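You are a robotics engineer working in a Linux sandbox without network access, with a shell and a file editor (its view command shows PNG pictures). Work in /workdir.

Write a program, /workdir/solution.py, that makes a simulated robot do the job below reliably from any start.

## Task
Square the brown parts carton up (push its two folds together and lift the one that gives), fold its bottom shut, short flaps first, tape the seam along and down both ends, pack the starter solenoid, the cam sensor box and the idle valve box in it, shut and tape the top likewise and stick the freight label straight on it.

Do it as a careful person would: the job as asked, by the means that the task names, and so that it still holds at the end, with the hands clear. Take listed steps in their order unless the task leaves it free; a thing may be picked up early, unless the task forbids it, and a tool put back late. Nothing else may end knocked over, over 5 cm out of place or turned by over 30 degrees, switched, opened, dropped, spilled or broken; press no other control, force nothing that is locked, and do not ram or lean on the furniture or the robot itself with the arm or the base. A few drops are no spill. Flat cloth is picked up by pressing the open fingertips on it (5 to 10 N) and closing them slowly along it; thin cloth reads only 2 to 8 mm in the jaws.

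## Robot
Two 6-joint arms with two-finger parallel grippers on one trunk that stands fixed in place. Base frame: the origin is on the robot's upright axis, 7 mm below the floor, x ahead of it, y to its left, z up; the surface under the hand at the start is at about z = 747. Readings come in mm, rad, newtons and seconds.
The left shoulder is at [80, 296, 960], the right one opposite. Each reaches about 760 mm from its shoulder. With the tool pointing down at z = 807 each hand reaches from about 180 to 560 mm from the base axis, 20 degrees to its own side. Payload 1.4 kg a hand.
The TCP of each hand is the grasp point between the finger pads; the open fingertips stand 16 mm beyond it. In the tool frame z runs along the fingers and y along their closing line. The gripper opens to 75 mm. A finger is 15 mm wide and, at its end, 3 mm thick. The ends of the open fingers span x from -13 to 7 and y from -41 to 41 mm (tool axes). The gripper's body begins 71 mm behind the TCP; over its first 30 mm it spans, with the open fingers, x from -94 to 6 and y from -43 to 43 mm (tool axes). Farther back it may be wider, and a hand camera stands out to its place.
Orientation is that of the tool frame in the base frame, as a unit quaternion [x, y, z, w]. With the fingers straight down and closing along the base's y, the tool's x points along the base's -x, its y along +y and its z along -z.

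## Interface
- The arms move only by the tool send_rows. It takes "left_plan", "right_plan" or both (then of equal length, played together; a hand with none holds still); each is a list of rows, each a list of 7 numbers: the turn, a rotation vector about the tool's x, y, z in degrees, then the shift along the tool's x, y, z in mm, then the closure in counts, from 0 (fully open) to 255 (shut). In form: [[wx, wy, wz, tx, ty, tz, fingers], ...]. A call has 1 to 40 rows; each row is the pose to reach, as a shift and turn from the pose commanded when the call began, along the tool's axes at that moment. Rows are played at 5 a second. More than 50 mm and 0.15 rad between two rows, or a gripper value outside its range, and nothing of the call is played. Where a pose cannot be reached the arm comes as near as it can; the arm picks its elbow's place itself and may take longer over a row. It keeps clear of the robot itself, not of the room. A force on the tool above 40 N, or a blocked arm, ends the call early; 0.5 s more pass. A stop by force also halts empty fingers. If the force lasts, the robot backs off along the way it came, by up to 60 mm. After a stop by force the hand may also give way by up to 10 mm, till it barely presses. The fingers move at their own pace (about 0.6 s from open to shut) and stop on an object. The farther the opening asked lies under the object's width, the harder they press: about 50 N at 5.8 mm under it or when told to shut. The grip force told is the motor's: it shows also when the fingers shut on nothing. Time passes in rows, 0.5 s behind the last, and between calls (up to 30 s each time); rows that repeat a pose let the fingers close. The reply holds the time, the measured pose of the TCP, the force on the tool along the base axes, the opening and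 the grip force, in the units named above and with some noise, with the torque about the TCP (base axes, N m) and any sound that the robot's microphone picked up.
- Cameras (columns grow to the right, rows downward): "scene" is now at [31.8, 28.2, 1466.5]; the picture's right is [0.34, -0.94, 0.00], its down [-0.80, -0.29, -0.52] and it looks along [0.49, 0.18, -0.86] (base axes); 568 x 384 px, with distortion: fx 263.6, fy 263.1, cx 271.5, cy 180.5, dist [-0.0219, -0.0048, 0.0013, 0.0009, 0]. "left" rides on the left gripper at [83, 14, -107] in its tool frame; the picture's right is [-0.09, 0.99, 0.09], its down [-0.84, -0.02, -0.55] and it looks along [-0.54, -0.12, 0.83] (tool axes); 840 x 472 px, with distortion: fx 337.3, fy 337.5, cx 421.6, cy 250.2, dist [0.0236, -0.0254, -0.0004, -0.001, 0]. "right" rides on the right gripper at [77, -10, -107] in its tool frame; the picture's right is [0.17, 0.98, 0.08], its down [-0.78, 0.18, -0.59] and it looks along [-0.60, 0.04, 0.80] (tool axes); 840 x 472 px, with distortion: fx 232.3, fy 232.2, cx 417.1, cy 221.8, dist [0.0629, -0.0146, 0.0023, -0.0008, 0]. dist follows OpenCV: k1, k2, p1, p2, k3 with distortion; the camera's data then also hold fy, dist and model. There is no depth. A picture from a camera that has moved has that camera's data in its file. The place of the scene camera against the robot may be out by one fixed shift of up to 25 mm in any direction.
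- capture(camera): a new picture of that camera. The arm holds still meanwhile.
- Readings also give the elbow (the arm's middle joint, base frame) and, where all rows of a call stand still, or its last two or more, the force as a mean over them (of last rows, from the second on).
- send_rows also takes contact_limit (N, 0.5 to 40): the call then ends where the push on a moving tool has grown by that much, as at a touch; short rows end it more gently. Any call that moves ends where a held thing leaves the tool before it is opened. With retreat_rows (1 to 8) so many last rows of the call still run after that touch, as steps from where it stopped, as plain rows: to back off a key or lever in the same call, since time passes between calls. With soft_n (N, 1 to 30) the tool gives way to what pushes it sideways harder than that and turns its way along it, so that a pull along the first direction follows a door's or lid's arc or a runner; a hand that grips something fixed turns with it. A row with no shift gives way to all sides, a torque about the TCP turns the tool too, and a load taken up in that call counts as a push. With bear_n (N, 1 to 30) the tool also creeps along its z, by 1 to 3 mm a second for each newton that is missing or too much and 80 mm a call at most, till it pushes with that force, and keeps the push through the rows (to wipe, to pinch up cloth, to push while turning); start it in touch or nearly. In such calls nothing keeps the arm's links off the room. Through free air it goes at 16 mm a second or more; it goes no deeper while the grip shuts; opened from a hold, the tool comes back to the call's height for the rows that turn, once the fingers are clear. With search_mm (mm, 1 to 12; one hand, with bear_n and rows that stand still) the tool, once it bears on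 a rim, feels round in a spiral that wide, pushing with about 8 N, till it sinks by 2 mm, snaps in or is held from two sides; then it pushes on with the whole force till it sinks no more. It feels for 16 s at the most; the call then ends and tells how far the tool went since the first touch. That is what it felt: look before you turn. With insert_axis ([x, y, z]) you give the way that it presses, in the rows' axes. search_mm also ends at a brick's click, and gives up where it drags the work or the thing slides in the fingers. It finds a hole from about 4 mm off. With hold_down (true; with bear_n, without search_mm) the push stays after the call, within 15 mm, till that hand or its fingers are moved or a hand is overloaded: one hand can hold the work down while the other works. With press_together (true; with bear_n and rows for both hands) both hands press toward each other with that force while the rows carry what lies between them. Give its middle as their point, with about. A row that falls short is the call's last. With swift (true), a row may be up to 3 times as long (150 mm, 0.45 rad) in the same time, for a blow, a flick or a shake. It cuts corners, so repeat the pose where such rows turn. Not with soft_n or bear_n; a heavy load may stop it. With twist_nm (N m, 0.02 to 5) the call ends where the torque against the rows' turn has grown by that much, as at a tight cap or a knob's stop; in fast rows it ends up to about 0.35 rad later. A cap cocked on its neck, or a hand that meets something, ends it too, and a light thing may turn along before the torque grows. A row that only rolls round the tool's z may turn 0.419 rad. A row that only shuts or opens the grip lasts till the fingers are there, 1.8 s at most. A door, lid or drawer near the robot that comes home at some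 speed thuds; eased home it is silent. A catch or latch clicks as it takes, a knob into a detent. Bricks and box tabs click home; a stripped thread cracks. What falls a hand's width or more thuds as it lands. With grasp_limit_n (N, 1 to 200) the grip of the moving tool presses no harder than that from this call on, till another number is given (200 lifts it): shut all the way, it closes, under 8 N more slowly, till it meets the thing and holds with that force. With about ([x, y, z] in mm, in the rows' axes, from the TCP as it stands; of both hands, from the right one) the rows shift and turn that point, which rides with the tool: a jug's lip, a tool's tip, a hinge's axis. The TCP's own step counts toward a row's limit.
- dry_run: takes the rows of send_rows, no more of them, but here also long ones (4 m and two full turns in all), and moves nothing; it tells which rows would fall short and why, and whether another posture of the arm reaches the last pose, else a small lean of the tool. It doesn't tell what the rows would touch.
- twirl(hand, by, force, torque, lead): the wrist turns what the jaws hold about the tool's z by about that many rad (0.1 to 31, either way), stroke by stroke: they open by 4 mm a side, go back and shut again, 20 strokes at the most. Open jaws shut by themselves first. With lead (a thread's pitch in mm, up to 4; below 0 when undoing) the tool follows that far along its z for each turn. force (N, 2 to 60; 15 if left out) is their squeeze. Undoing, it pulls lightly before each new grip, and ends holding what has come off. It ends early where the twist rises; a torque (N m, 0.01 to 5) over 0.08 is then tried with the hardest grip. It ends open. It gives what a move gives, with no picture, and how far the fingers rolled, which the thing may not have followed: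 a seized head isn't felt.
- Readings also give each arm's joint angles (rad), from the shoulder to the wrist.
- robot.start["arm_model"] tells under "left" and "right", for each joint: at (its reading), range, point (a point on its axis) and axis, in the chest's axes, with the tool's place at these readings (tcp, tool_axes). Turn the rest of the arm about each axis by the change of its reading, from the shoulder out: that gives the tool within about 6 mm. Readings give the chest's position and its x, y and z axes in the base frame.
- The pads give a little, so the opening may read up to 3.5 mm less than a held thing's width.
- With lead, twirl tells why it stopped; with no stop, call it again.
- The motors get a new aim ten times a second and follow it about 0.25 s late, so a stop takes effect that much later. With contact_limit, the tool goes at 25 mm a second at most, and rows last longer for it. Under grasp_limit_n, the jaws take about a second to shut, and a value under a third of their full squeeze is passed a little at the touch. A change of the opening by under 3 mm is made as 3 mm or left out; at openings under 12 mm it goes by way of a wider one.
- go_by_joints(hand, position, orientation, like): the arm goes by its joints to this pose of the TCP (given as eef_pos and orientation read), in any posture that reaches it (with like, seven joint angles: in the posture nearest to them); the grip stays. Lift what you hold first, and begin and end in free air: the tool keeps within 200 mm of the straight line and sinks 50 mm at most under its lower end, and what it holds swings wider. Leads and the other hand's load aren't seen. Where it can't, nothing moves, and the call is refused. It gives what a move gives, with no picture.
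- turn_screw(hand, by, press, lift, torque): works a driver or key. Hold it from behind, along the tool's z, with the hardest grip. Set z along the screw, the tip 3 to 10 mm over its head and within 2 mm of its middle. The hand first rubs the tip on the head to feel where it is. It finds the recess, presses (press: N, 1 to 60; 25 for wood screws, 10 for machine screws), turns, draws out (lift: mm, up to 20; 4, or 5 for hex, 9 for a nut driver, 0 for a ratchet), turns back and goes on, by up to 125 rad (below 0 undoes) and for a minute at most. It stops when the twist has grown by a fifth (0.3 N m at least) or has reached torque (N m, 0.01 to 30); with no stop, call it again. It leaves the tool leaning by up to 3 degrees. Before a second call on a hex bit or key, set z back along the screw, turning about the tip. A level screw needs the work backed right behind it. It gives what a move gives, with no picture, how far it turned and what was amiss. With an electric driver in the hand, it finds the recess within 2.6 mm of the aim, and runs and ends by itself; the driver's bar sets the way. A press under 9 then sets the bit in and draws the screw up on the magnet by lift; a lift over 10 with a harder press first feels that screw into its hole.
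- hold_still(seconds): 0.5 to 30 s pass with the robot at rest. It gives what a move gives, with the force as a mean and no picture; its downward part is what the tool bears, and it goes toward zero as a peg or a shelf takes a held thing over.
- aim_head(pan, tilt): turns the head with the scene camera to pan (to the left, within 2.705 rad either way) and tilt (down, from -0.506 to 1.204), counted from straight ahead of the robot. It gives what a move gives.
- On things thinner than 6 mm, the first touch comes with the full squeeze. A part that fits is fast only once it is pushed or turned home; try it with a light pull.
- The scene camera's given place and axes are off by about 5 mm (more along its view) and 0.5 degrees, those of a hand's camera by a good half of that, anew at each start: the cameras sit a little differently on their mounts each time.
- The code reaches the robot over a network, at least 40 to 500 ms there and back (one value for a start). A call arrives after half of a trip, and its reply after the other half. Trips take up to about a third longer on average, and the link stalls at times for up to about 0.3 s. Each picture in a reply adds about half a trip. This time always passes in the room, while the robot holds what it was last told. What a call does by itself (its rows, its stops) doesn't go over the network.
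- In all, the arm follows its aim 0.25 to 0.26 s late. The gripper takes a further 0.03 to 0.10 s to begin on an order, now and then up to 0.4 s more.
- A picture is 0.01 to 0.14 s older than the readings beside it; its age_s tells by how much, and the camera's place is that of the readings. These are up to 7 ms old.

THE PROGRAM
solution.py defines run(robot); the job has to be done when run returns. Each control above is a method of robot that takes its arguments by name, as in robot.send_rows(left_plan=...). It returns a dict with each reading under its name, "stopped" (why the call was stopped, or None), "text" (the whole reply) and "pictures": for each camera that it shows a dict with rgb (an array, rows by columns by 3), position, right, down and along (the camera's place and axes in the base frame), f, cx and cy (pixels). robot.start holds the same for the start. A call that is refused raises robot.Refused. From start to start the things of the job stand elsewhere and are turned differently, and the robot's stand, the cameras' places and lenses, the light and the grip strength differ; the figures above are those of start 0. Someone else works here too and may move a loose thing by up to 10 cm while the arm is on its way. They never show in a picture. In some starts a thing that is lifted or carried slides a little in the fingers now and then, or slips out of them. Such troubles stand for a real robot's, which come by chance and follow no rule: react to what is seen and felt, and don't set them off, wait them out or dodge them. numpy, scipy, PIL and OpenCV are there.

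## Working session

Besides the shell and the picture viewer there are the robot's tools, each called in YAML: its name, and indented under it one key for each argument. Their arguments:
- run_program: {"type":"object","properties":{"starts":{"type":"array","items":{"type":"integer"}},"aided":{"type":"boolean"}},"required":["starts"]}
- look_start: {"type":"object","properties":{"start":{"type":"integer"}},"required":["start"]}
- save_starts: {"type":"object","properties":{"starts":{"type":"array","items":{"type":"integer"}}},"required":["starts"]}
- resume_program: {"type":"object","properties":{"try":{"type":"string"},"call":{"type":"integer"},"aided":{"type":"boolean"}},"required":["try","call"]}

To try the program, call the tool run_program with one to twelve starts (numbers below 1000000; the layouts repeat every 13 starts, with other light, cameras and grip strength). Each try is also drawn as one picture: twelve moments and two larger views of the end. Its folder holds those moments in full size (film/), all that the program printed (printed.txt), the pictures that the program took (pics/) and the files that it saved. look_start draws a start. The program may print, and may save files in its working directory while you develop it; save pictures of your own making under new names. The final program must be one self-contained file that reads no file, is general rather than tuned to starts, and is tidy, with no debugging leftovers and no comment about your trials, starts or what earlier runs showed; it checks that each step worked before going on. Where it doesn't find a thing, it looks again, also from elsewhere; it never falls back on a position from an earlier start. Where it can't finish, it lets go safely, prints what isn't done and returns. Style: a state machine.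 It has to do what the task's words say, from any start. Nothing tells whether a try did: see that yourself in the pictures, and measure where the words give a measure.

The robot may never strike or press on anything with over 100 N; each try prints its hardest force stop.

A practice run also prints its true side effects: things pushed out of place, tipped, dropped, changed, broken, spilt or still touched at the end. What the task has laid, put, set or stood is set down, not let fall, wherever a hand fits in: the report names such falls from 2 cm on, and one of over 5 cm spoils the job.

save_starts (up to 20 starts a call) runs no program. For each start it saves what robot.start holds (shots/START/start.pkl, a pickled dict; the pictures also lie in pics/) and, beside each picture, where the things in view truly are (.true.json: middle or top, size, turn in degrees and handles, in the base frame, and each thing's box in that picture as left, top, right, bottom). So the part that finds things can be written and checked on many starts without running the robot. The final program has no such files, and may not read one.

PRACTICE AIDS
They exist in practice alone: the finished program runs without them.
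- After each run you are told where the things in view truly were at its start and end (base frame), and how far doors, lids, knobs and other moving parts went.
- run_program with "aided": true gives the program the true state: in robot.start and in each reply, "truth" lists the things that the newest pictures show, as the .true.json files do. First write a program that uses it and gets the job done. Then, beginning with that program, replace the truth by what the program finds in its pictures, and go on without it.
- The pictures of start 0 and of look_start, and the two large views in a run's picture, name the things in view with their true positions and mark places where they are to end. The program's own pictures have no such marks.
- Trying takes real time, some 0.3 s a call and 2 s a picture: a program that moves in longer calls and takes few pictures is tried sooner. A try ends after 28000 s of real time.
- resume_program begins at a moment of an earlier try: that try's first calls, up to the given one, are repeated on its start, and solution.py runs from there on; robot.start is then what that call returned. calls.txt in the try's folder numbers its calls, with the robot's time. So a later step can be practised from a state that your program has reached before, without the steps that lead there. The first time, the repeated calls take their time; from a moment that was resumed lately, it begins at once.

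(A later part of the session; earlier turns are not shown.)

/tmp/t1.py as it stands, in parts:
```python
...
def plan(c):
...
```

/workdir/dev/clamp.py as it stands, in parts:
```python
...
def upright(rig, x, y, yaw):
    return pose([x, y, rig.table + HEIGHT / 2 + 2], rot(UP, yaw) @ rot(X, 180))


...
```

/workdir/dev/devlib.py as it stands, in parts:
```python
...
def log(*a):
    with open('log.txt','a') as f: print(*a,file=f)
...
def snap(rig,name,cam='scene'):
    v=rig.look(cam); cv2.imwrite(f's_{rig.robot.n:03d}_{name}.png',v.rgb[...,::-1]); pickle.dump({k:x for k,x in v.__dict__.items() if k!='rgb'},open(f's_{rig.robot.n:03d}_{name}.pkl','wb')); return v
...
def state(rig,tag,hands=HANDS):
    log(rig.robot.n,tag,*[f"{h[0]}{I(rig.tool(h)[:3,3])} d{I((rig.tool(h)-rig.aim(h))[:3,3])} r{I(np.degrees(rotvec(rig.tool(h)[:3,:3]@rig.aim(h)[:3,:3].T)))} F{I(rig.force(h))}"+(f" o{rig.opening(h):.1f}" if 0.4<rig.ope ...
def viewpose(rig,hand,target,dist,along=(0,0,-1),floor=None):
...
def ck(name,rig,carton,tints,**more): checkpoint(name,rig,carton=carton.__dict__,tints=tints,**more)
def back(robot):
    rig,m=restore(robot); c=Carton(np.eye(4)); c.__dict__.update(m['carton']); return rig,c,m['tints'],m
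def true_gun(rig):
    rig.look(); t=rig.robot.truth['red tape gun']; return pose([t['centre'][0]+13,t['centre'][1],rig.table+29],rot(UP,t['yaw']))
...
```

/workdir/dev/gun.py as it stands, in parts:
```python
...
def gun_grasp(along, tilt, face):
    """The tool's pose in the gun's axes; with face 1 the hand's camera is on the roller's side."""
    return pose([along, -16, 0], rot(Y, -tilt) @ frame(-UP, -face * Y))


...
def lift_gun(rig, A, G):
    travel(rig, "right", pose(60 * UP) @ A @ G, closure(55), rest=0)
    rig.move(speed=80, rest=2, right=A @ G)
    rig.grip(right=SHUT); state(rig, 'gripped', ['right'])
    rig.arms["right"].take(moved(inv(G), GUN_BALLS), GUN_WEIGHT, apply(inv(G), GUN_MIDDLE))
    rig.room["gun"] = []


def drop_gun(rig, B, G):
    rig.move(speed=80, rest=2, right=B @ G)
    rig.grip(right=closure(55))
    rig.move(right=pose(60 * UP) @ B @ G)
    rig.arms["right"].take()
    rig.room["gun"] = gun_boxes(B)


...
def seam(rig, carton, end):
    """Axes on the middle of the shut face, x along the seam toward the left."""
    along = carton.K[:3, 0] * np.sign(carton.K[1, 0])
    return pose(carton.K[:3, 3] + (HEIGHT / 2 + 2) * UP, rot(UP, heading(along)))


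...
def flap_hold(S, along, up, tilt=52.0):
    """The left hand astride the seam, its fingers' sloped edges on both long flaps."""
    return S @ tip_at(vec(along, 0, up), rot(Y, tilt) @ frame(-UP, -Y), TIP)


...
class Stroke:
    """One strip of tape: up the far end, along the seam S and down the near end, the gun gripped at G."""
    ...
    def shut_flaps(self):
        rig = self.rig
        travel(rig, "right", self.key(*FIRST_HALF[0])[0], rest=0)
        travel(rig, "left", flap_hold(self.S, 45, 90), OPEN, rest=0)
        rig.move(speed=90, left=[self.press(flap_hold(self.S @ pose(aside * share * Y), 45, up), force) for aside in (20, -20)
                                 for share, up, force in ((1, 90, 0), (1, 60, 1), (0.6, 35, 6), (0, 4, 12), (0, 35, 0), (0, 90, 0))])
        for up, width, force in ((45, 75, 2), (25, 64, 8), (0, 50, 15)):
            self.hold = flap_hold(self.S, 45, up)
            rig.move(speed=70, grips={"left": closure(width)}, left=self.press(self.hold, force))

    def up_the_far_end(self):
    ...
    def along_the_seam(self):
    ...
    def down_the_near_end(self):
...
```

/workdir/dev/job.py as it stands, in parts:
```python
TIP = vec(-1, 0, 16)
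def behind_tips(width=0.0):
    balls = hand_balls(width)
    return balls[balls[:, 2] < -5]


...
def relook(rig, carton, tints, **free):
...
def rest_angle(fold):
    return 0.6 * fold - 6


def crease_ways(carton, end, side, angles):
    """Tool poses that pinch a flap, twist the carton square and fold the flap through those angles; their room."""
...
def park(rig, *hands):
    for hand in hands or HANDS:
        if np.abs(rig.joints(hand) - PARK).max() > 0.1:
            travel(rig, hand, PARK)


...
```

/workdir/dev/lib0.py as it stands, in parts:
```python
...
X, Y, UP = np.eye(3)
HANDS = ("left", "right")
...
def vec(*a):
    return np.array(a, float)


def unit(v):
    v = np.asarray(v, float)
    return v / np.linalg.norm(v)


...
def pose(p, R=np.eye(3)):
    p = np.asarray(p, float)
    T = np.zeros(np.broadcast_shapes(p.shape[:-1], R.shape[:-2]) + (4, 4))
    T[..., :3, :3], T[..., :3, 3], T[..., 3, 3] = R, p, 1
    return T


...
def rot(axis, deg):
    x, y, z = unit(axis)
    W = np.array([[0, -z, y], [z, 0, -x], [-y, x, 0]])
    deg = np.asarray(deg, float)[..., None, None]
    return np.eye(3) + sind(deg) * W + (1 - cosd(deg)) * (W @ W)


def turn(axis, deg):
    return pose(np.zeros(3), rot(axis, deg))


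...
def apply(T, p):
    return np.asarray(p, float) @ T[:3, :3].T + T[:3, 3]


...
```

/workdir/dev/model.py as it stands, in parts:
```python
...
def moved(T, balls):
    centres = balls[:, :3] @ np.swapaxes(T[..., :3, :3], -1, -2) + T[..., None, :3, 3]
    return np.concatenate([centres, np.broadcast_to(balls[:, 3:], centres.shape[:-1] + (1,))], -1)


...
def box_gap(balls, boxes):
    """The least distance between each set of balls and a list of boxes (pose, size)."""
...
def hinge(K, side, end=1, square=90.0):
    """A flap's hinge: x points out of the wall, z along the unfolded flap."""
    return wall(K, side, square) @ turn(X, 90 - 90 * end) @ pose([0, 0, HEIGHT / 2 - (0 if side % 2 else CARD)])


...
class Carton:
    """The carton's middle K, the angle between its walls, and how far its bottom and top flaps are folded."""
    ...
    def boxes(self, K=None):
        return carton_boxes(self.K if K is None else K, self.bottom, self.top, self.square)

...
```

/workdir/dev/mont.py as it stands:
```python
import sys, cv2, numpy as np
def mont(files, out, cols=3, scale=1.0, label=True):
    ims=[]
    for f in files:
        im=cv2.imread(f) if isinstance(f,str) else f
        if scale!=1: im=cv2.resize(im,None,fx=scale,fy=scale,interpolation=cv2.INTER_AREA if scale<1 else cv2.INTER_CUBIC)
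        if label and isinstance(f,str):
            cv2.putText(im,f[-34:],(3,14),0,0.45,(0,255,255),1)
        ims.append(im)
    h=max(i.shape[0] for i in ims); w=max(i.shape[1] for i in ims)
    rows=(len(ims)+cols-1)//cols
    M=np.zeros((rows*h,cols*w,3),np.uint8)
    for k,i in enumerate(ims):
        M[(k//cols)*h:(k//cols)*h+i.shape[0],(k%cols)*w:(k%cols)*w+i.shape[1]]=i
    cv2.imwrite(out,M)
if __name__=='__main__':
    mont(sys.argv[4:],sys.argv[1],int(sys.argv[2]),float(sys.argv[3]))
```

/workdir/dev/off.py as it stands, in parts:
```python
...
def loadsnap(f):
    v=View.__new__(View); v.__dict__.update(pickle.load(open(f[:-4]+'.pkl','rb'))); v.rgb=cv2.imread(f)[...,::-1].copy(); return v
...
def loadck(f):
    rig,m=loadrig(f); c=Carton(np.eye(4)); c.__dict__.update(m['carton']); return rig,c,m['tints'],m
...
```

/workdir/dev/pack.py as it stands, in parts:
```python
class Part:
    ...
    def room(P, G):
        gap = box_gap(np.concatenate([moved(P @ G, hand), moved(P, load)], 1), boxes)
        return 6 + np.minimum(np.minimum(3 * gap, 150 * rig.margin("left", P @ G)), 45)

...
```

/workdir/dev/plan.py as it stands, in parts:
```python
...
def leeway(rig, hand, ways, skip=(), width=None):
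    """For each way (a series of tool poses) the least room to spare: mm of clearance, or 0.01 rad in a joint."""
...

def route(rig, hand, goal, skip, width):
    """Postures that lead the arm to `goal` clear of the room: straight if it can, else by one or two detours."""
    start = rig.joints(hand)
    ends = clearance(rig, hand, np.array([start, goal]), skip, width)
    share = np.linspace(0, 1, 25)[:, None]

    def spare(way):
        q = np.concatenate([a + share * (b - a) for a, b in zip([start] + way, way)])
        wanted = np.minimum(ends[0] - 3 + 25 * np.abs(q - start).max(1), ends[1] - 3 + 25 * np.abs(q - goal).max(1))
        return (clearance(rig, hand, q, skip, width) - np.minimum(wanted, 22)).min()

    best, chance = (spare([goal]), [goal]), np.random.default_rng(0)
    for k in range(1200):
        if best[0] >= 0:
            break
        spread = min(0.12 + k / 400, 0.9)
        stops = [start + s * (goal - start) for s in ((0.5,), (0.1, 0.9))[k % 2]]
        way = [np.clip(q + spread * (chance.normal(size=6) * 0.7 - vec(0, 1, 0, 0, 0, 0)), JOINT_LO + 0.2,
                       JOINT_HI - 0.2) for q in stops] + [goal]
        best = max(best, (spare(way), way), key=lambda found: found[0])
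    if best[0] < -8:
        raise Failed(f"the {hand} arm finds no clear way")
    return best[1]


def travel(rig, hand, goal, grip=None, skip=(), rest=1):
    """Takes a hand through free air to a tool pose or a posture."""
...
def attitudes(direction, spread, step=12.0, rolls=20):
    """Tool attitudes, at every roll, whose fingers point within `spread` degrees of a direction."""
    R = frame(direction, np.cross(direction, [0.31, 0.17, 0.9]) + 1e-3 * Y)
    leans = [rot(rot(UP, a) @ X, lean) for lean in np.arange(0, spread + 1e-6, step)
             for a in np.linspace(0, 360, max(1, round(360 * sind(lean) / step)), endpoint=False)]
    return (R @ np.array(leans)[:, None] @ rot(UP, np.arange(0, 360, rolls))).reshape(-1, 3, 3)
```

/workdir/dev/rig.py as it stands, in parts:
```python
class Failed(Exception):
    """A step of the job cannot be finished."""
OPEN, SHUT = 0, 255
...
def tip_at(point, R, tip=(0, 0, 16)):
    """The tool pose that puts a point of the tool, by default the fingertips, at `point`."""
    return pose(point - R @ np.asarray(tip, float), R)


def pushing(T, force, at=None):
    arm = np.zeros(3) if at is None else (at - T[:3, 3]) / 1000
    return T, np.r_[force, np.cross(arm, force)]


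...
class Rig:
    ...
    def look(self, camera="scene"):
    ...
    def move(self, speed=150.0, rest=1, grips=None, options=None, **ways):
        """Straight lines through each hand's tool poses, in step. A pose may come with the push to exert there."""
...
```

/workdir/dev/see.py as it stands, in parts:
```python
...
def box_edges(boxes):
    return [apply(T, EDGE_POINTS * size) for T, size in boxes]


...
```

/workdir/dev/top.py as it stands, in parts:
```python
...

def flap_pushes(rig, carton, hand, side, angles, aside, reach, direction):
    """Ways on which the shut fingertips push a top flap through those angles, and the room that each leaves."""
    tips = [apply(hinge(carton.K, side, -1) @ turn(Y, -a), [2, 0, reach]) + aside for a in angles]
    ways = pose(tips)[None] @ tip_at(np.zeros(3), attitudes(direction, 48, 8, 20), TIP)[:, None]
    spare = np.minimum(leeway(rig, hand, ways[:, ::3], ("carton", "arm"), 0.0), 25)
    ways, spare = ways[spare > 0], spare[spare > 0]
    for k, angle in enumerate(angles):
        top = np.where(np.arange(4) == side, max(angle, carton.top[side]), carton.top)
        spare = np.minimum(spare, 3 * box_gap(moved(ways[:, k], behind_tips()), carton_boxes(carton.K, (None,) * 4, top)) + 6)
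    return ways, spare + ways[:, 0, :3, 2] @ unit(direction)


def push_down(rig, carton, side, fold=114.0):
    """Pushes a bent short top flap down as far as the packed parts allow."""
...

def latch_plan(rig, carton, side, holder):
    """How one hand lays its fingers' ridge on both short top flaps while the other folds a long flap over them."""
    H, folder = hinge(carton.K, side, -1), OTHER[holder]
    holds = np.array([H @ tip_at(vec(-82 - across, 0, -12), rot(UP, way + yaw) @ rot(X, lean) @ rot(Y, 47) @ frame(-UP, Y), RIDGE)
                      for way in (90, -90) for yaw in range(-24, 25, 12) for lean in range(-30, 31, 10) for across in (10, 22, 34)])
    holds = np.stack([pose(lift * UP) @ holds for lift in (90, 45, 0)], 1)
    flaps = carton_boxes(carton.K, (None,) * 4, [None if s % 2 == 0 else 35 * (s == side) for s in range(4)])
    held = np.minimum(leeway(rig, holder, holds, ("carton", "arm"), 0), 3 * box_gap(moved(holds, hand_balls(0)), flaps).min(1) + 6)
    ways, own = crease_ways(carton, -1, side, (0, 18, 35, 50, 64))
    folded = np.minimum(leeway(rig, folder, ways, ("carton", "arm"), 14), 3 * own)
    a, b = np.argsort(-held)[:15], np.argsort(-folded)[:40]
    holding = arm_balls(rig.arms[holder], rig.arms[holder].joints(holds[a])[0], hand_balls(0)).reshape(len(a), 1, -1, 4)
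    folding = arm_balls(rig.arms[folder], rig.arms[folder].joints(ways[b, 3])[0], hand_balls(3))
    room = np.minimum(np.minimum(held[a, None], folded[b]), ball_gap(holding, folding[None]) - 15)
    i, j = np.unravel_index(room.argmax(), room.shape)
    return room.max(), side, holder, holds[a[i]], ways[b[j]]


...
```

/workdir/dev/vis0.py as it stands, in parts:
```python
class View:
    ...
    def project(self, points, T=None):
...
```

View /tmp/m.jpg

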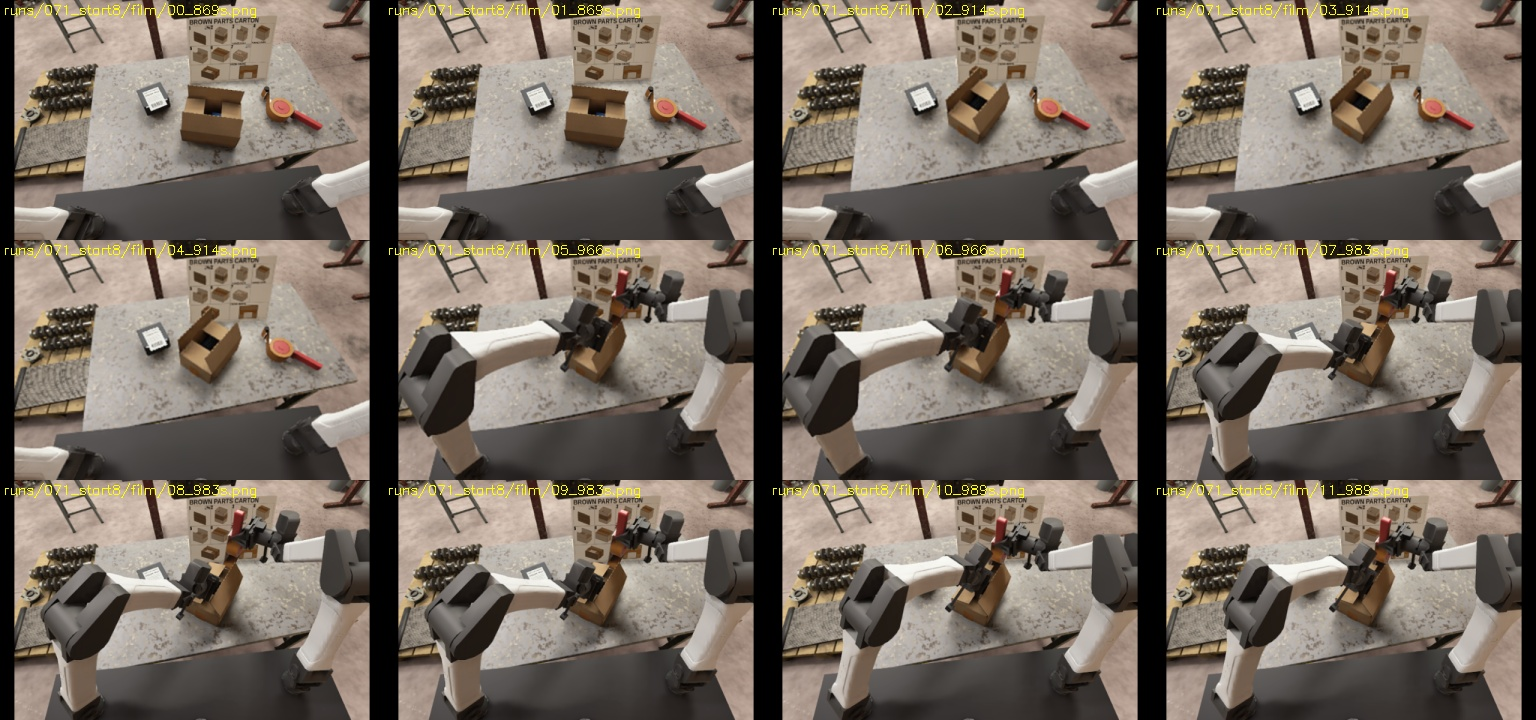

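```bash
cd /workdir; python3 - <<'E'
s=open('dev/gun.py').read()
old=s[s.index("        travel(rig, \"left\", flap_hold(self.S, 45, 90), OPEN, rest=0)"):s.index("        for up, width, force in ((45, 75, 2)")]
s=s.replace(old,'        travel(rig, "left", flap_hold(self.S, 45, 85), OPEN, rest=0)\n'); open('dev/gun.py','w').write(s)
E
cat > /tmp/t2.py <<'E'
exec(open('/workdir/dev/off.py').read())
rig,c,tints,m=loadck('/workdir/runs/070_start8/ck_toplong.pkl')
for p in ((486,-116,-40),(500,-100,-40),(480,-70,-45),(520,-130,-35),(440,-90,-90),(440,-90,-75),(440,-110,-40)):
  c.K=upright(rig,*p); out=[]
  for side in (1,3):
    for fold in (70,78,84):
        c.top[:]=(89,30,89,30)
        ways,own=crease_ways(c,-1,side,np.linspace(0,fold,4))
        r=max((np.minimum(l,3*own).max(),h[0],l[np.minimum(l,3*own).argmax()]) for h in HANDS for l in [leeway(rig,h,ways,('carton','arm'),14)])
        out.append(f'{side}/{fold}:{r[1]}{r[0]:.0f}({r[2]:.0f})')
  print(p,*out)
E
python3 /tmp/t2.py
```

```text
(486, -116, -40) 1/70:l9(9) 1/78:l-4(1) 1/84:l-25(-11) 3/70:r24(28) 3/78:r-6(20) 3/84:r-24(1)
(500, -100, -40) 1/70:l10(10) 1/78:l-4(2) 1/84:l-25(-11) 3/70:r24(40) 3/78:r-6(22) 3/84:r-24(8)
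(480, -70, -45) 1/70:l6(22) 1/78:l-6(9) 1/84:l-25(-22) 3/70:r24(36) 3/78:l-6(2) 3/84:r-24(18)
(520, -130, -35) 1/70:l20(20) 1/78:l-4(12) 1/84:r-25(-0) 3/70:r24(35) 3/78:r-6(9) 3/84:r-24(-6)
(440, -90, -90) 1/70:l20(25) 1/78:l-4(8) 1/84:l-25(21) 3/70:r23(29) 3/78:l-6(7) 3/84:l-24(1)
(440, -90, -75) 1/70:l23(32) 1/78:l-4(23) 1/84:l-25(0) 3/70:r23(60) 3/78:l-7(-2) 3/84:l-24(-12)
(440, -110, -40) 1/70:l6(12) 1/78:l-6(-1) 1/84:l-25(-25) 3/70:r10(11) 3/78:l-8(-3) 3/84:r-24(-3)
```

```bash
cd /workdir; python3 - <<'E'
s=open('dev/top.py').read()
a=s.index('def flap_pushes('); b=s.index('def latch_plan(')
s=s[:a]+'''def push_down(rig, carton, end, side):
    """Pushes a bent flap down with the shut fingertips: a long one till it is shut, a short one on to the parts."""
    H, start = hinge(carton.K, side, end), carton.flaps(end)[side]
    fold, reach, press = ((114, 56, 4), (89, 62, 6.5))[side % 2]
    angles, direction = np.r_[start - 24, np.linspace(start, fold, 6)], unit(-UP - 0.3 * H[:3, 0])
    tips = pose([apply(H @ turn(Y, -a), [2, 0, reach]) for a in angles])
    ways = tips[None] @ tip_at(np.zeros(3), attitudes(direction, 40, 10, 20), TIP)[:, None]
    own = np.min([box_gap(moved(ways[:, k], behind_tips()), carton.folded(end, side, max(a, start)).boxes())
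                  for k, a in enumerate(angles)], 0)
    hand, way = handiest(rig, ways, 0.0, np.minimum(3 * own + 6, 25), "a flap is out of reach", 5 * ways[:, 0, :3, 2] @ direction)
    travel(rig, hand, pose(40 * UP) @ way[0], SHUT, rest=0)
    rig.move(speed=70, rest=2, **{hand: [pushing(T, -np.interp(a - start, (0, 30), (0, press)) * UP) for T, a in zip(way, angles)]}); rig.look(hand); state(rig, 'push', [hand])
    rig.move(speed=90, **{hand: [way[-1], way[-3], pose(60 * UP) @ way[-5]]})
    carton.flaps(end)[side] = rest_angle(fold)
    rig.room["carton"] = carton.boxes()
    park(rig, hand)


'''+s[b:]
open('dev/top.py','w').write(s)
m=open('dev/model.py').read()
m+='''
    def flaps(self, end):
        return self.bottom if end > 0 else self.top

    def folded(self, end, side, angle):
        other = Carton(self.K, self.square, self.bottom, self.top)
        other.flaps(end)[side] = angle
        return other
'''
open('dev/model.py','w').write(m)
p=open('dev/plan.py').read()
p=p.replace('def route(','''def handiest(rig, ways, width, room, complaint, liking=0.0, hands=HANDS, skip=("carton", "arm")):
    """The hand and the way that leave most room, no way counting for more than its own `room`."""
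    spare = np.array([np.minimum(leeway(rig, hand, ways, skip, width), room) for hand in hands])
    if spare.max() <= 0:
        raise Failed(complaint)
    hand, way = np.unravel_index(np.argmax(np.where(spare > 0, spare + liking, -1e9)), spare.shape); log('handiest', hands[hand], round(spare[hand, way]), ways[way][0, :3, 2])
    return hands[hand], ways[way]


def route(''')
open('dev/plan.py','w').write(p)
E
cat > dev/e41.py <<'E'
def main(robot):
    rig,c,tints,m=back(robot); keep={k:m[k] for k in 'ABG'}; G=m['G']; B=m['B']; G0=gun_grasp(-32,8,1)
    for s in (1,3):
        push_down(rig,c,-1,s); relook(rig,c,tints,top=(0,5,0,5))
    S=seam(rig,c,-1); B=true_gun(rig)
    lift_gun(rig,B,G0); rig.move(right=pose(80*UP)@B@G0,rest=3); ck('topgun',rig,c,tints,**{**keep,'B':B})
    st=Stroke(rig,S,G); st.shut_flaps(); c.top[:]=90; rig.room['carton']=c.boxes(); snap(rig,'s'); state(rig,'shut')
    st.up_the_far_end(); snap(rig,'s'); st.along_the_seam(); snap(rig,'s'); st.down_the_near_end(); log('broken',st.broken)
    travel(rig,'right',pose(50*UP)@B@G0); drop_gun(rig,B,G0)
    travel(rig,'right',viewpose(rig,'right',apply(S,[-135,0,-20]),300,S[:3,:3]@vec(.6,-.4,-.7)),OPEN,rest=3); snap(rig,'w','right')
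    park(rig); relook(rig,c,tints)
    ck('toptaped',rig,c,tints,**{**keep,'B':B})
E
./b dev/e41.py runs/070_start8/ck_toplong.pkl | tail -1; head -3 /tmp/fake/log.txt
```

```text
checkpoint toptaped 461 140.8 s
handiest right 25 [ 0.2  0.2 -1. ]
seen [486 -116 787] -40 moved [0 0 0] 88 [90 90 90 90] [86 47 86 36] 1.0 
handiest left 25 [ 0.3 -0.4 -0.9]
```

resume_program:
  try: "070_start8"
  call: 406
  aided: true

```text
start 8: the program ran to its end; ended at 1092 s after 55 calls; force stops 0; side effects: none; picture: runs/072_start8/film.png
truly, at the start (base frame, mm): brown parts carton middle [378.0, -123.0, 734.0], turned -96.0 degrees; starter solenoid middle [320.0, 281.0, 756.0], turned 68.0 degrees; brown parts carton inside top [334.0, -118.0, 816.0], turned -96.0 degrees; cam sensor box middle [309.0, 148.0, 752.0], turned 46.0 degrees; idle valve box middle [412.0, 137.0, 757.0], turned 110.0 degrees; freight label middle [549.0, 137.0, 808.0], turned -69.0 degrees; brown parts carton left wall middle [382.0, -88.0, 741.0], turned to 2.0 degrees (shut 90.0, open 0.0); brown parts carton front bottom flap middle [287.0, -113.0, 734.0], turned to 0.0 degrees (shut 90.0, open 0.0); brown parts carton left bottom flap middle [295.0, -79.0, 741.0], turned to 0.0 degrees (shut 90.0, open 0.0); brown parts carton back wall middle [362.0, -282.0, 744.0], turned to 178.0 degrees (shut 90.0, open 0.0); brown parts carton front top flap middle [469.0, -132.0, 734.0], turned to 0.0 degrees (shut 90.0, open 0.0); brown parts carton left top flap middle [469.0, -97.0, 741.0], turned to 0.0 degrees (shut 90.0, open 0.0); brown parts carton back bottom flap middle [271.0, -272.0, 744.0], turned to 0.0 degrees (shut 90.0, open 0.0); brown parts carton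 back top flap middle [453.0, -291.0, 744.0], turned to 0.0 degrees (shut 90.0, open 0.0); label feeder middle [574.0, 146.0, 770.0], turned -69.0 degrees; red tape gun middle [470.0, -464.0, 761.0], turned -20.0 degrees
truly, at the end (base frame, mm): brown parts carton middle [533.0, -20.0, 785.0], turned -39.0 degrees; cam sensor box middle [538.0, -87.0, 759.0], turned -42.0 degrees; freight label middle [549.0, 137.0, 808.0], turned -69.0 degrees; red tape gun middle [435.0, -463.0, 761.0], turned 46.0 degrees
truly, parts that move: brown parts carton left wall turns from 90 (shut) to 0 (open) degrees: 2 at the start, 2 to 89.9 on the way, 89.9 at the end; brown parts carton front bottom flap turns from 90 (shut) to 0 (open) degrees: 0 at the start, 0 to 90 on the way, 90 at the end; brown parts carton left bottom flap turns from 90 (shut) to 0 (open) degrees: 0 at the start, 0 to 89.7 on the way, 89.7 at the end; brown parts carton back wall turns from 90 (shut) to 0 (open) degrees: 178 at the start, 90.1 to 178 on the way, 90.1 at the end; brown parts carton front top flap turns from 90 (shut) to 0 (open) degrees: 0 at the start, -2.1 to 90.3 on the way, 90.3 at the end; brown parts carton left top flap turns from 90 (shut) to 0 (open) degrees: 0 at the start, 0 to 90 on the way, 90 at the end; brown parts carton back bottom flap turns from 90 (shut) to 0 (open) degrees: 0 at the start, 0 to 90 on the way, 90 at the end; brown parts carton back top flap turns from 90 (shut) to 0 (open) degrees: 0 at the start, 0 to 90.3 on the way, 90.3 at the end
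```

```bash
cd /workdir; ./last 4 0.7
```

```text
/workdir/runs/072_start8
handiest right 25 [ 0.2  0.2 -1. ]
409 push r[465 -139 854] d[-6 -3 -1] r[-1 1 0] F[-1 0 7] W=89.9 fb=90 lb=90 rb=90 bt=90 ft=35 lt=90 rt=90 |[527 -54 785] y-42 t90
seen [487 -116 787] -40 moved [0 0 0] 88 [90 90 90 90] [86 47 86 35] 0.78  |[527 -54 785] y-42 t90
handiest left 25 [ 0.3 -0.4 -0.9]
415 push l[504 -81 857] d[9 14 3] r[2 -1 2] F[0 3 8] W=89.9 bb=90 fb=90 lb=90 rb=90 bt=46 ft=89 lt=90 rt=90 |[527 -54 785] y-42 t90
seen [487 -116 787] -40 moved [0 0 0] 88 [90 90 90 90] [86 47 86 46] 0.78  |[527 -54 785] y-42 t90
422 gripped r[442 -505 764] d[2 -1 1] r[0 -1 0] F[0 0 0] o21.8 W=89.9 bb=90 fb=90 lb=90 rb=90 bt=45 ft=45 lt=87 rt=87 |[527 -54 785] y-42 t90
checkpoint topgun 423
429 shut l[445 -80 851] d[3 -1 3] r[0 -1 0] F[0 0 14] o49.9 r[611 -220 972] d[-1 1 3] r[1 0 0] F[0 0 -4] o21.8 W=89.9 bb=90 fb=90 lb=90 rb=90 bt=90 ft=90 lt=90 rt=90 |[527 -54 785] y-42 t90
430 [-165 -48 12] [-162 -1 -45] [38 2 3] []
431 [-130 -48 12 5] [-128 -1 -48] [36 2 4] ['rip']
432 [-130 -25 12 5] [-127 0 -29] [36 2 4] ['rip']
433 [-130 0 12 5] [-127 1 -5] [36 2 4] ['rip']
434 [-134 0 12] [-133 0 2] [38 1 3] []
435 [-109 30 35] [-106 -2 29] [43 -3 1] []
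437 [-110 23 35] [-108 -2 28] [43 -3 1] []
438 [-110 12 35 0 6] [-106 0 11] [43 -3 1] ['rip']
439 [-75 12 35 1 8] [-72 -1 9] [40 -3 3] ['rip']
442 [85 12 45 1 8] [92 -1 10] [717 -350 150] ['rip', 'rip', 'rip']
446 [98 12 50 1 6] [104 -2 10] [11 -30 2] ['rip']
447 [136 -6 54] [138 -2 -2] [12 -30 2] []
448 [133 -12 54] [136 -1 -8] [12 -30 2] []
449 [130 -12 54 -5] [129 -1 -8] [14 -29 0] ['rip']
450 [130 -58 54 -5] [129 -3 -52] [14 -29 0] ['rip']
451 [175 60 45] [175 -2 61] [12 -29 2] ['snap']
broken False
seen [496 -85 787] -37 moved [10 31 0] 88 [90 90 90 90] [90 90 90 90] 0.83  |[533 -20 785] y-39 t90
checkpoint toptaped 461
```

View /tmp/m.jpg

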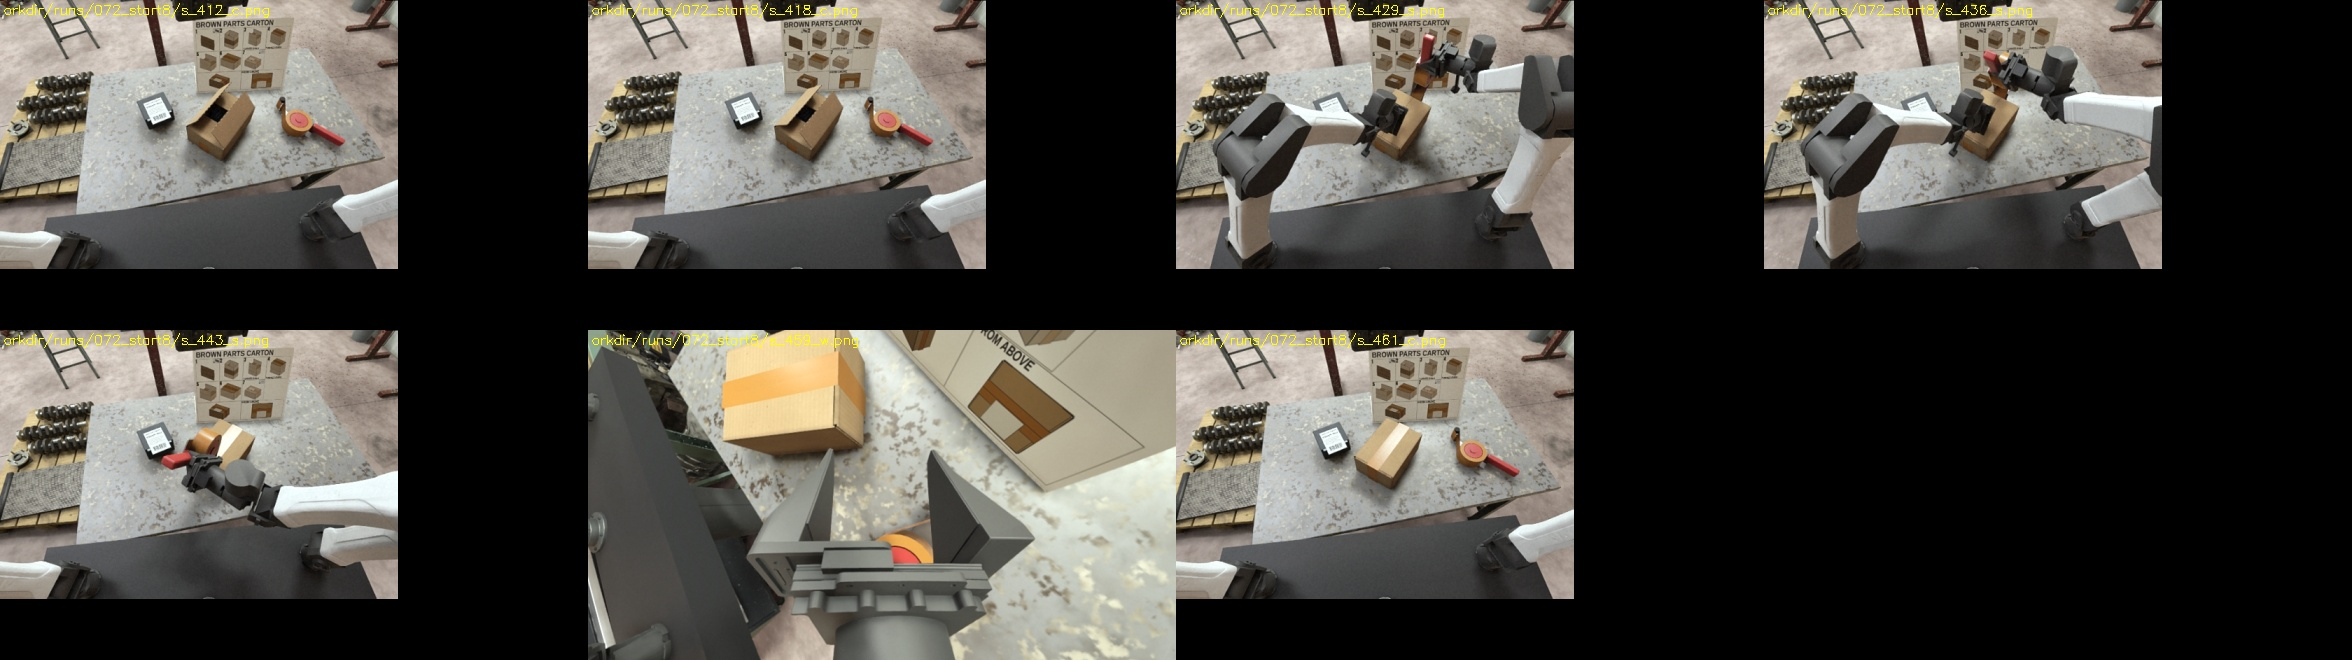

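```bash
cd /workdir; cat > /tmp/t2.py <<'E'
exec(open('/workdir/dev/off.py').read())
rig,c,tints,m=loadck('/workdir/runs/072_start8/ck_topgun.pkl'); c.top[:]=90
ims=[]
for f in ('s_443_s','s_459_w'):
    v=loadsnap(f'runs/072_start8/{f}.png'); im=cv2.resize(v.rgb[...,::-1],None,fx=1,fy=1)
    for p in v.project(np.concatenate(box_edges(c.boxes()))[:,0]): cv2.circle(im,tuple(np.round(p).astype(int).tolist()),1 if v.w>600 else 0,(255,0,0),-1)
    cv2.imwrite(f'/tmp/{f}.png',im[:300,100:500])
E
python3 /tmp/t2.py; ls runs/072_start8/film; sed -n '451,461p' runs/072_start8/calls.txt | tr '\n' ';'; python3 dev/mont.py /tmp/m.jpg 5 0.8 /tmp/s_443_s.png /tmp/s_459_w.png runs/072_start8/film/0[789]*
```

```text
00_869s.png
01_914s.png
02_942s.png
03_959s.png
04_977s.png
05_978s.png
06_978s.png
07_1006s.png
08_1020s.png
09_1039s.png
10_1091s.png
11_1092s.png
451 1062.2 s send_rows;452 1064.2 s send_rows;453 1069.9 s send_rows;454 1078.5 s send_rows;455 1080.4 s send_rows;456 1082.2 s send_rows;457 1083.7 s send_rows;458 1086.3 s send_rows;459 1086.5 s capture;460 1091.2 s send_rows;461 1091.4 s capture;
```

View /tmp/m.jpg

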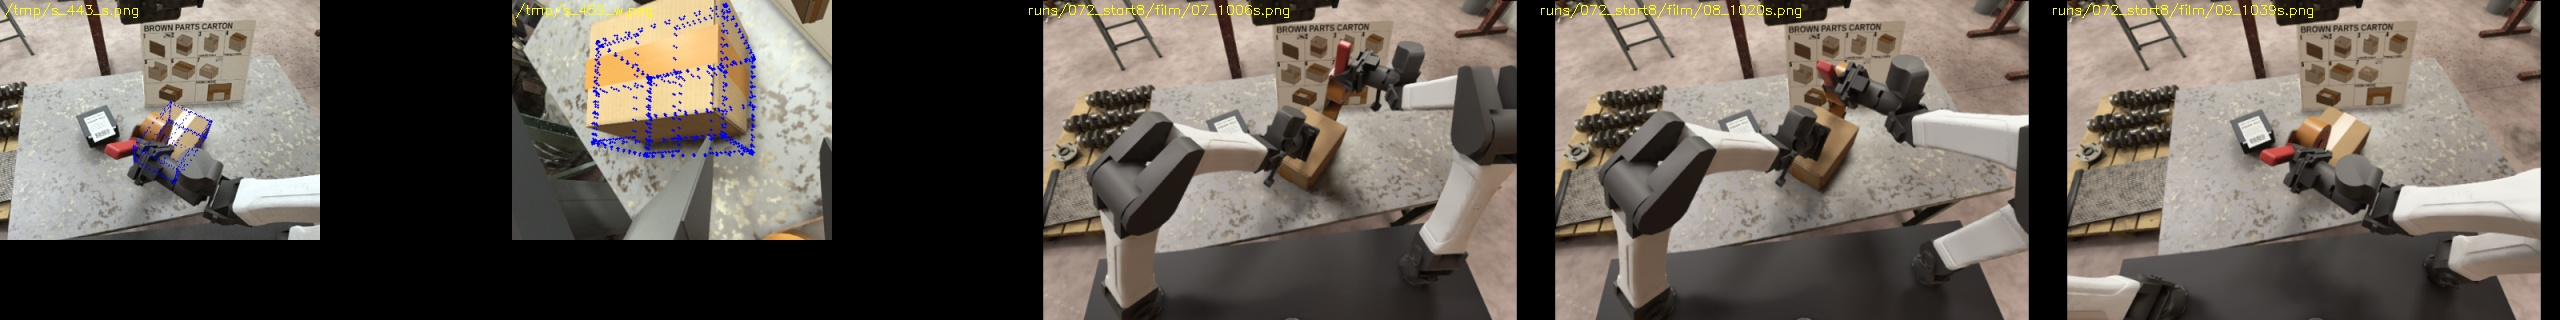

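```bash
cd /workdir; cat > dev/e42.py <<'E'
def main(robot):
    rig,c,tints,m=back(robot); keep={k:m[k] for k in 'ABG'}; G=m['G']; B=m['B']; G0=gun_grasp(-32,8,1)
    S=seam(rig,c,-1)
    st=Stroke(rig,S,G); st.shut_flaps(); c.top[:]=90; rig.room['carton']=c.boxes()
    st.up_the_far_end(); st.along_the_seam()
    play=rig.play
    def spy(*a,**k):
        r=play(*a,**k); h=rig.heard; snap(rig,'x'); t=rig.robot.truth; log(rig.robot.n,[(n[:5],t[n]['centre'][:2]) for n in ('carton','left wall','back wall') if n in rig.robot.fresh]); return r
    rig.play=spy
    st.down_the_near_end()
    travel(rig,'right',pose(50*UP)@B@G0); del rig.play; drop_gun(rig,B,G0)
    park(rig); relook(rig,c,tints)
    ck('toptaped',rig,c,tints,**{**keep,'B':B})
    L=pose([563,134,810],rot(UP,21))
    travel(rig,'left',viewpose(rig,'left',apply(L,[-40,0,0]),200,L[:3,:3]@vec(.2,-1,-.15),floor=rig.table+45),OPEN,rest=3); snap(rig,'w','left')
    travel(rig,'left',viewpose(rig,'left',apply(L,[-20,0,0]),200,L[:3,:3]@vec(.6,0,-1)),OPEN,rest=3); snap(rig,'w','left')
E
./b dev/e42.py runs/072_start8/ck_topgun.pkl | tail -1
```

```text
checkpoint toptaped 466 104.0 s
```

resume_program:
  try: "072_start8"
  call: 423
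  aided: true

```text
start 8: the program ran to its end; ended at 1099 s after 48 calls; force stops 0; side effects: none; picture: runs/073_start8/film.png
truly, at the start (base frame, mm): brown parts carton middle [378.0, -123.0, 734.0], turned -96.0 degrees; starter solenoid middle [320.0, 281.0, 756.0], turned 68.0 degrees; brown parts carton inside top [334.0, -118.0, 816.0], turned -96.0 degrees; cam sensor box middle [309.0, 148.0, 752.0], turned 46.0 degrees; idle valve box middle [412.0, 137.0, 757.0], turned 110.0 degrees; freight label middle [549.0, 137.0, 808.0], turned -69.0 degrees; brown parts carton left wall middle [382.0, -88.0, 741.0], turned to 2.0 degrees (shut 90.0, open 0.0); brown parts carton front bottom flap middle [287.0, -113.0, 734.0], turned to 0.0 degrees (shut 90.0, open 0.0); brown parts carton left bottom flap middle [295.0, -79.0, 741.0], turned to 0.0 degrees (shut 90.0, open 0.0); brown parts carton back wall middle [362.0, -282.0, 744.0], turned to 178.0 degrees (shut 90.0, open 0.0); brown parts carton front top flap middle [469.0, -132.0, 734.0], turned to 0.0 degrees (shut 90.0, open 0.0); brown parts carton left top flap middle [469.0, -97.0, 741.0], turned to 0.0 degrees (shut 90.0, open 0.0); brown parts carton back bottom flap middle [271.0, -272.0, 744.0], turned to 0.0 degrees (shut 90.0, open 0.0); brown parts carton back top flap middle [453.0, -291.0, 744.0], turned to 0.0 degrees (shut 90.0, open 0.0); label feeder middle [574.0, 146.0, 770.0], turned -69.0 degrees; red tape gun middle [470.0, -464.0, 761.0], turned -20.0 degrees
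truly, at the end (base frame, mm): brown parts carton middle [533.0, -17.0, 785.0], turned -39.0 degrees; freight label middle [549.0, 137.0, 808.0], turned -69.0 degrees; label feeder middle [574.0, 146.0, 770.0], turned -69.0 degrees; brown parts carton front top flap middle [507.0, -49.0, 835.0], turned to 90.3 degrees (shut 90.0, open 0.0); brown parts carton left top flap middle [422.0, -34.0, 832.0], turned to 90.0 degrees (shut 90.0, open 0.0); brown parts carton left wall middle [390.0, -8.0, 785.0], turned to 89.9 degrees (shut 90.0, open 0.0); brown parts carton back top flap middle [456.0, -113.0, 835.0], turned to 90.3 degrees (shut 90.0, open 0.0); brown parts carton right top flap middle [541.0, -129.0, 832.0], turned to 90.0 degrees (shut 90.0, open 0.0); brown parts carton back bottom flap middle [456.0, -113.0, 734.0], turned to 90.0 degrees (shut 90.0, open 0.0); brown parts carton back wall middle [430.0, -145.0, 785.0], turned to 90.1 degrees (shut 90.0, open 0.0); brown parts carton right wall middle [572.0, -154.0, 785.0], turned to 89.9 degrees (shut 90.0, open 0.0); red tape gun middle [435.0, -463.0, 761.0], turned 46.0 degrees
truly, parts that move: brown parts carton left wall turns from 90 (shut) to 0 (open) degrees: 2 at the start, 2 to 89.9 on the way, 89.9 at the end; brown parts carton front bottom flap turns from 90 (shut) to 0 (open) degrees: 0 at the start, 0 to 90 on the way, 90 at the end; brown parts carton left bottom flap turns from 90 (shut) to 0 (open) degrees: 0 at the start, 0 to 0 on the way, 0 at the end; brown parts carton back wall turns from 90 (shut) to 0 (open) degrees: 178 at the start, 90.1 to 178 on the way, 90.1 at the end; brown parts carton front top flap turns from 90 (shut) to 0 (open) degrees: 0 at the start,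 0 to 90.3 on the way, 90.3 at the end; brown parts carton left top flap turns from 90 (shut) to 0 (open) degrees: 0 at the start, 0 to 90 on the way, 90 at the end; brown parts carton back bottom flap turns from 90 (shut) to 0 (open) degrees: 0 at the start, 0 to 90 on the way, 90 at the end; brown parts carton back top flap turns from 90 (shut) to 0 (open) degrees: 0 at the start, 0 to 90.3 on the way, 90.3 at the end
```

```bash
cd /workdir; tail -n +11 runs/073_start8/log.txt; python3 dev/mont.py /tmp/m.jpg 2 1 runs/073_start8/s_*_w.png
```

```text
442 [('back ', [418.0, -176.0])]
444 [('back ', [418.0, -176.0])]
446 [('left ', [385.0, -37.0]), ('back ', [418.0, -176.0])]
446 [98 12 50 1 6] [105 -1 9] [11 -30 3] ['rip']
448 [('left ', [385.0, -37.0]), ('back ', [418.0, -176.0])]
448 [136 -6 54] [139 -1 -3] [11 -29 2] []
450 [('left ', [385.0, -37.0]), ('back ', [418.0, -176.0])]
450 [132 -11 54] [136 -2 -8] [11 -29 2] []
452 [('left ', [385.0, -37.0]), ('back ', [418.0, -176.0])]
452 [130 -11 54 -5] [129 -1 -7] [13 -28 0] ['rip']
454 [('left ', [385.0, -37.0]), ('back ', [418.0, -176.0])]
454 [130 -58 54 -5] [129 -3 -51] [13 -28 0] ['rip']
456 [('left ', [385.0, -37.0]), ('back ', [418.0, -176.0])]
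456 [175 60 45] [175 -3 61] [11 -29 2] ['snap']
458 [('left ', [382.0, -33.0]), ('back ', [416.0, -171.0])]
460 [('left ', [390.0, -8.0]), ('back ', [430.0, -145.0])]
462 [('back ', [430.0, -145.0])]
seen [495 -83 787] -36 moved [9 33 0] 88 [90 90 90 90] [90 90 90 90] 0.83 
checkpoint toptaped 467
```

View /tmp/m.jpg

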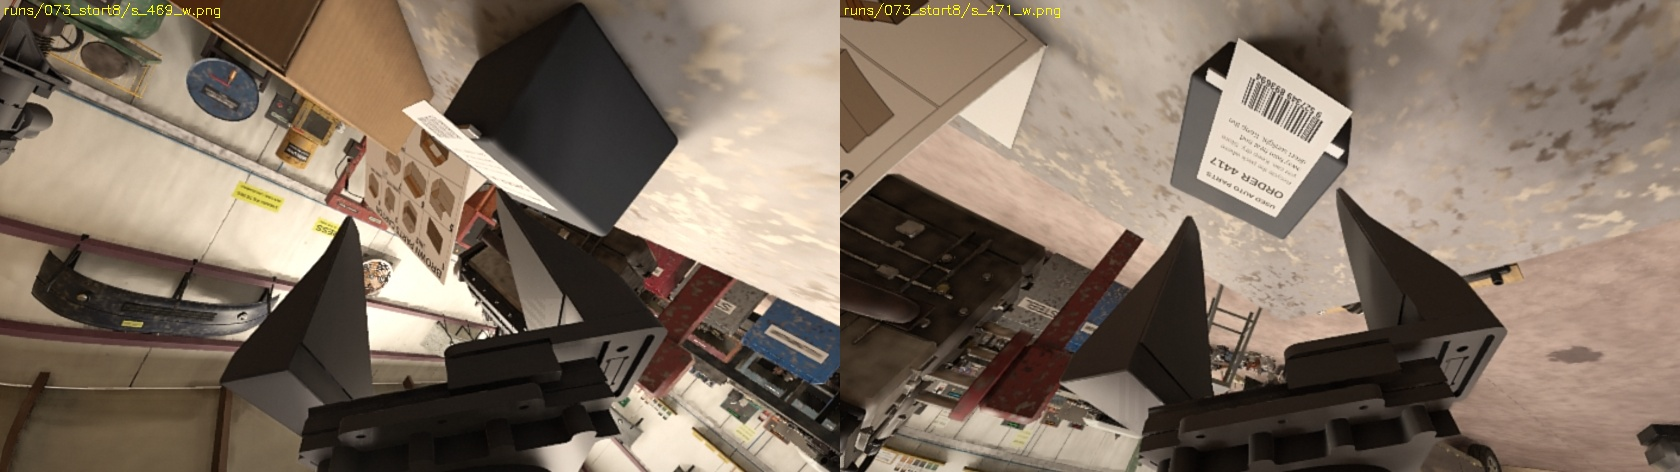

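```bash
cd /workdir; ./crop 130 60 430 300 2.2 3 runs/073_start8/s_45[468]_x.png
```

```text
(no output)
```

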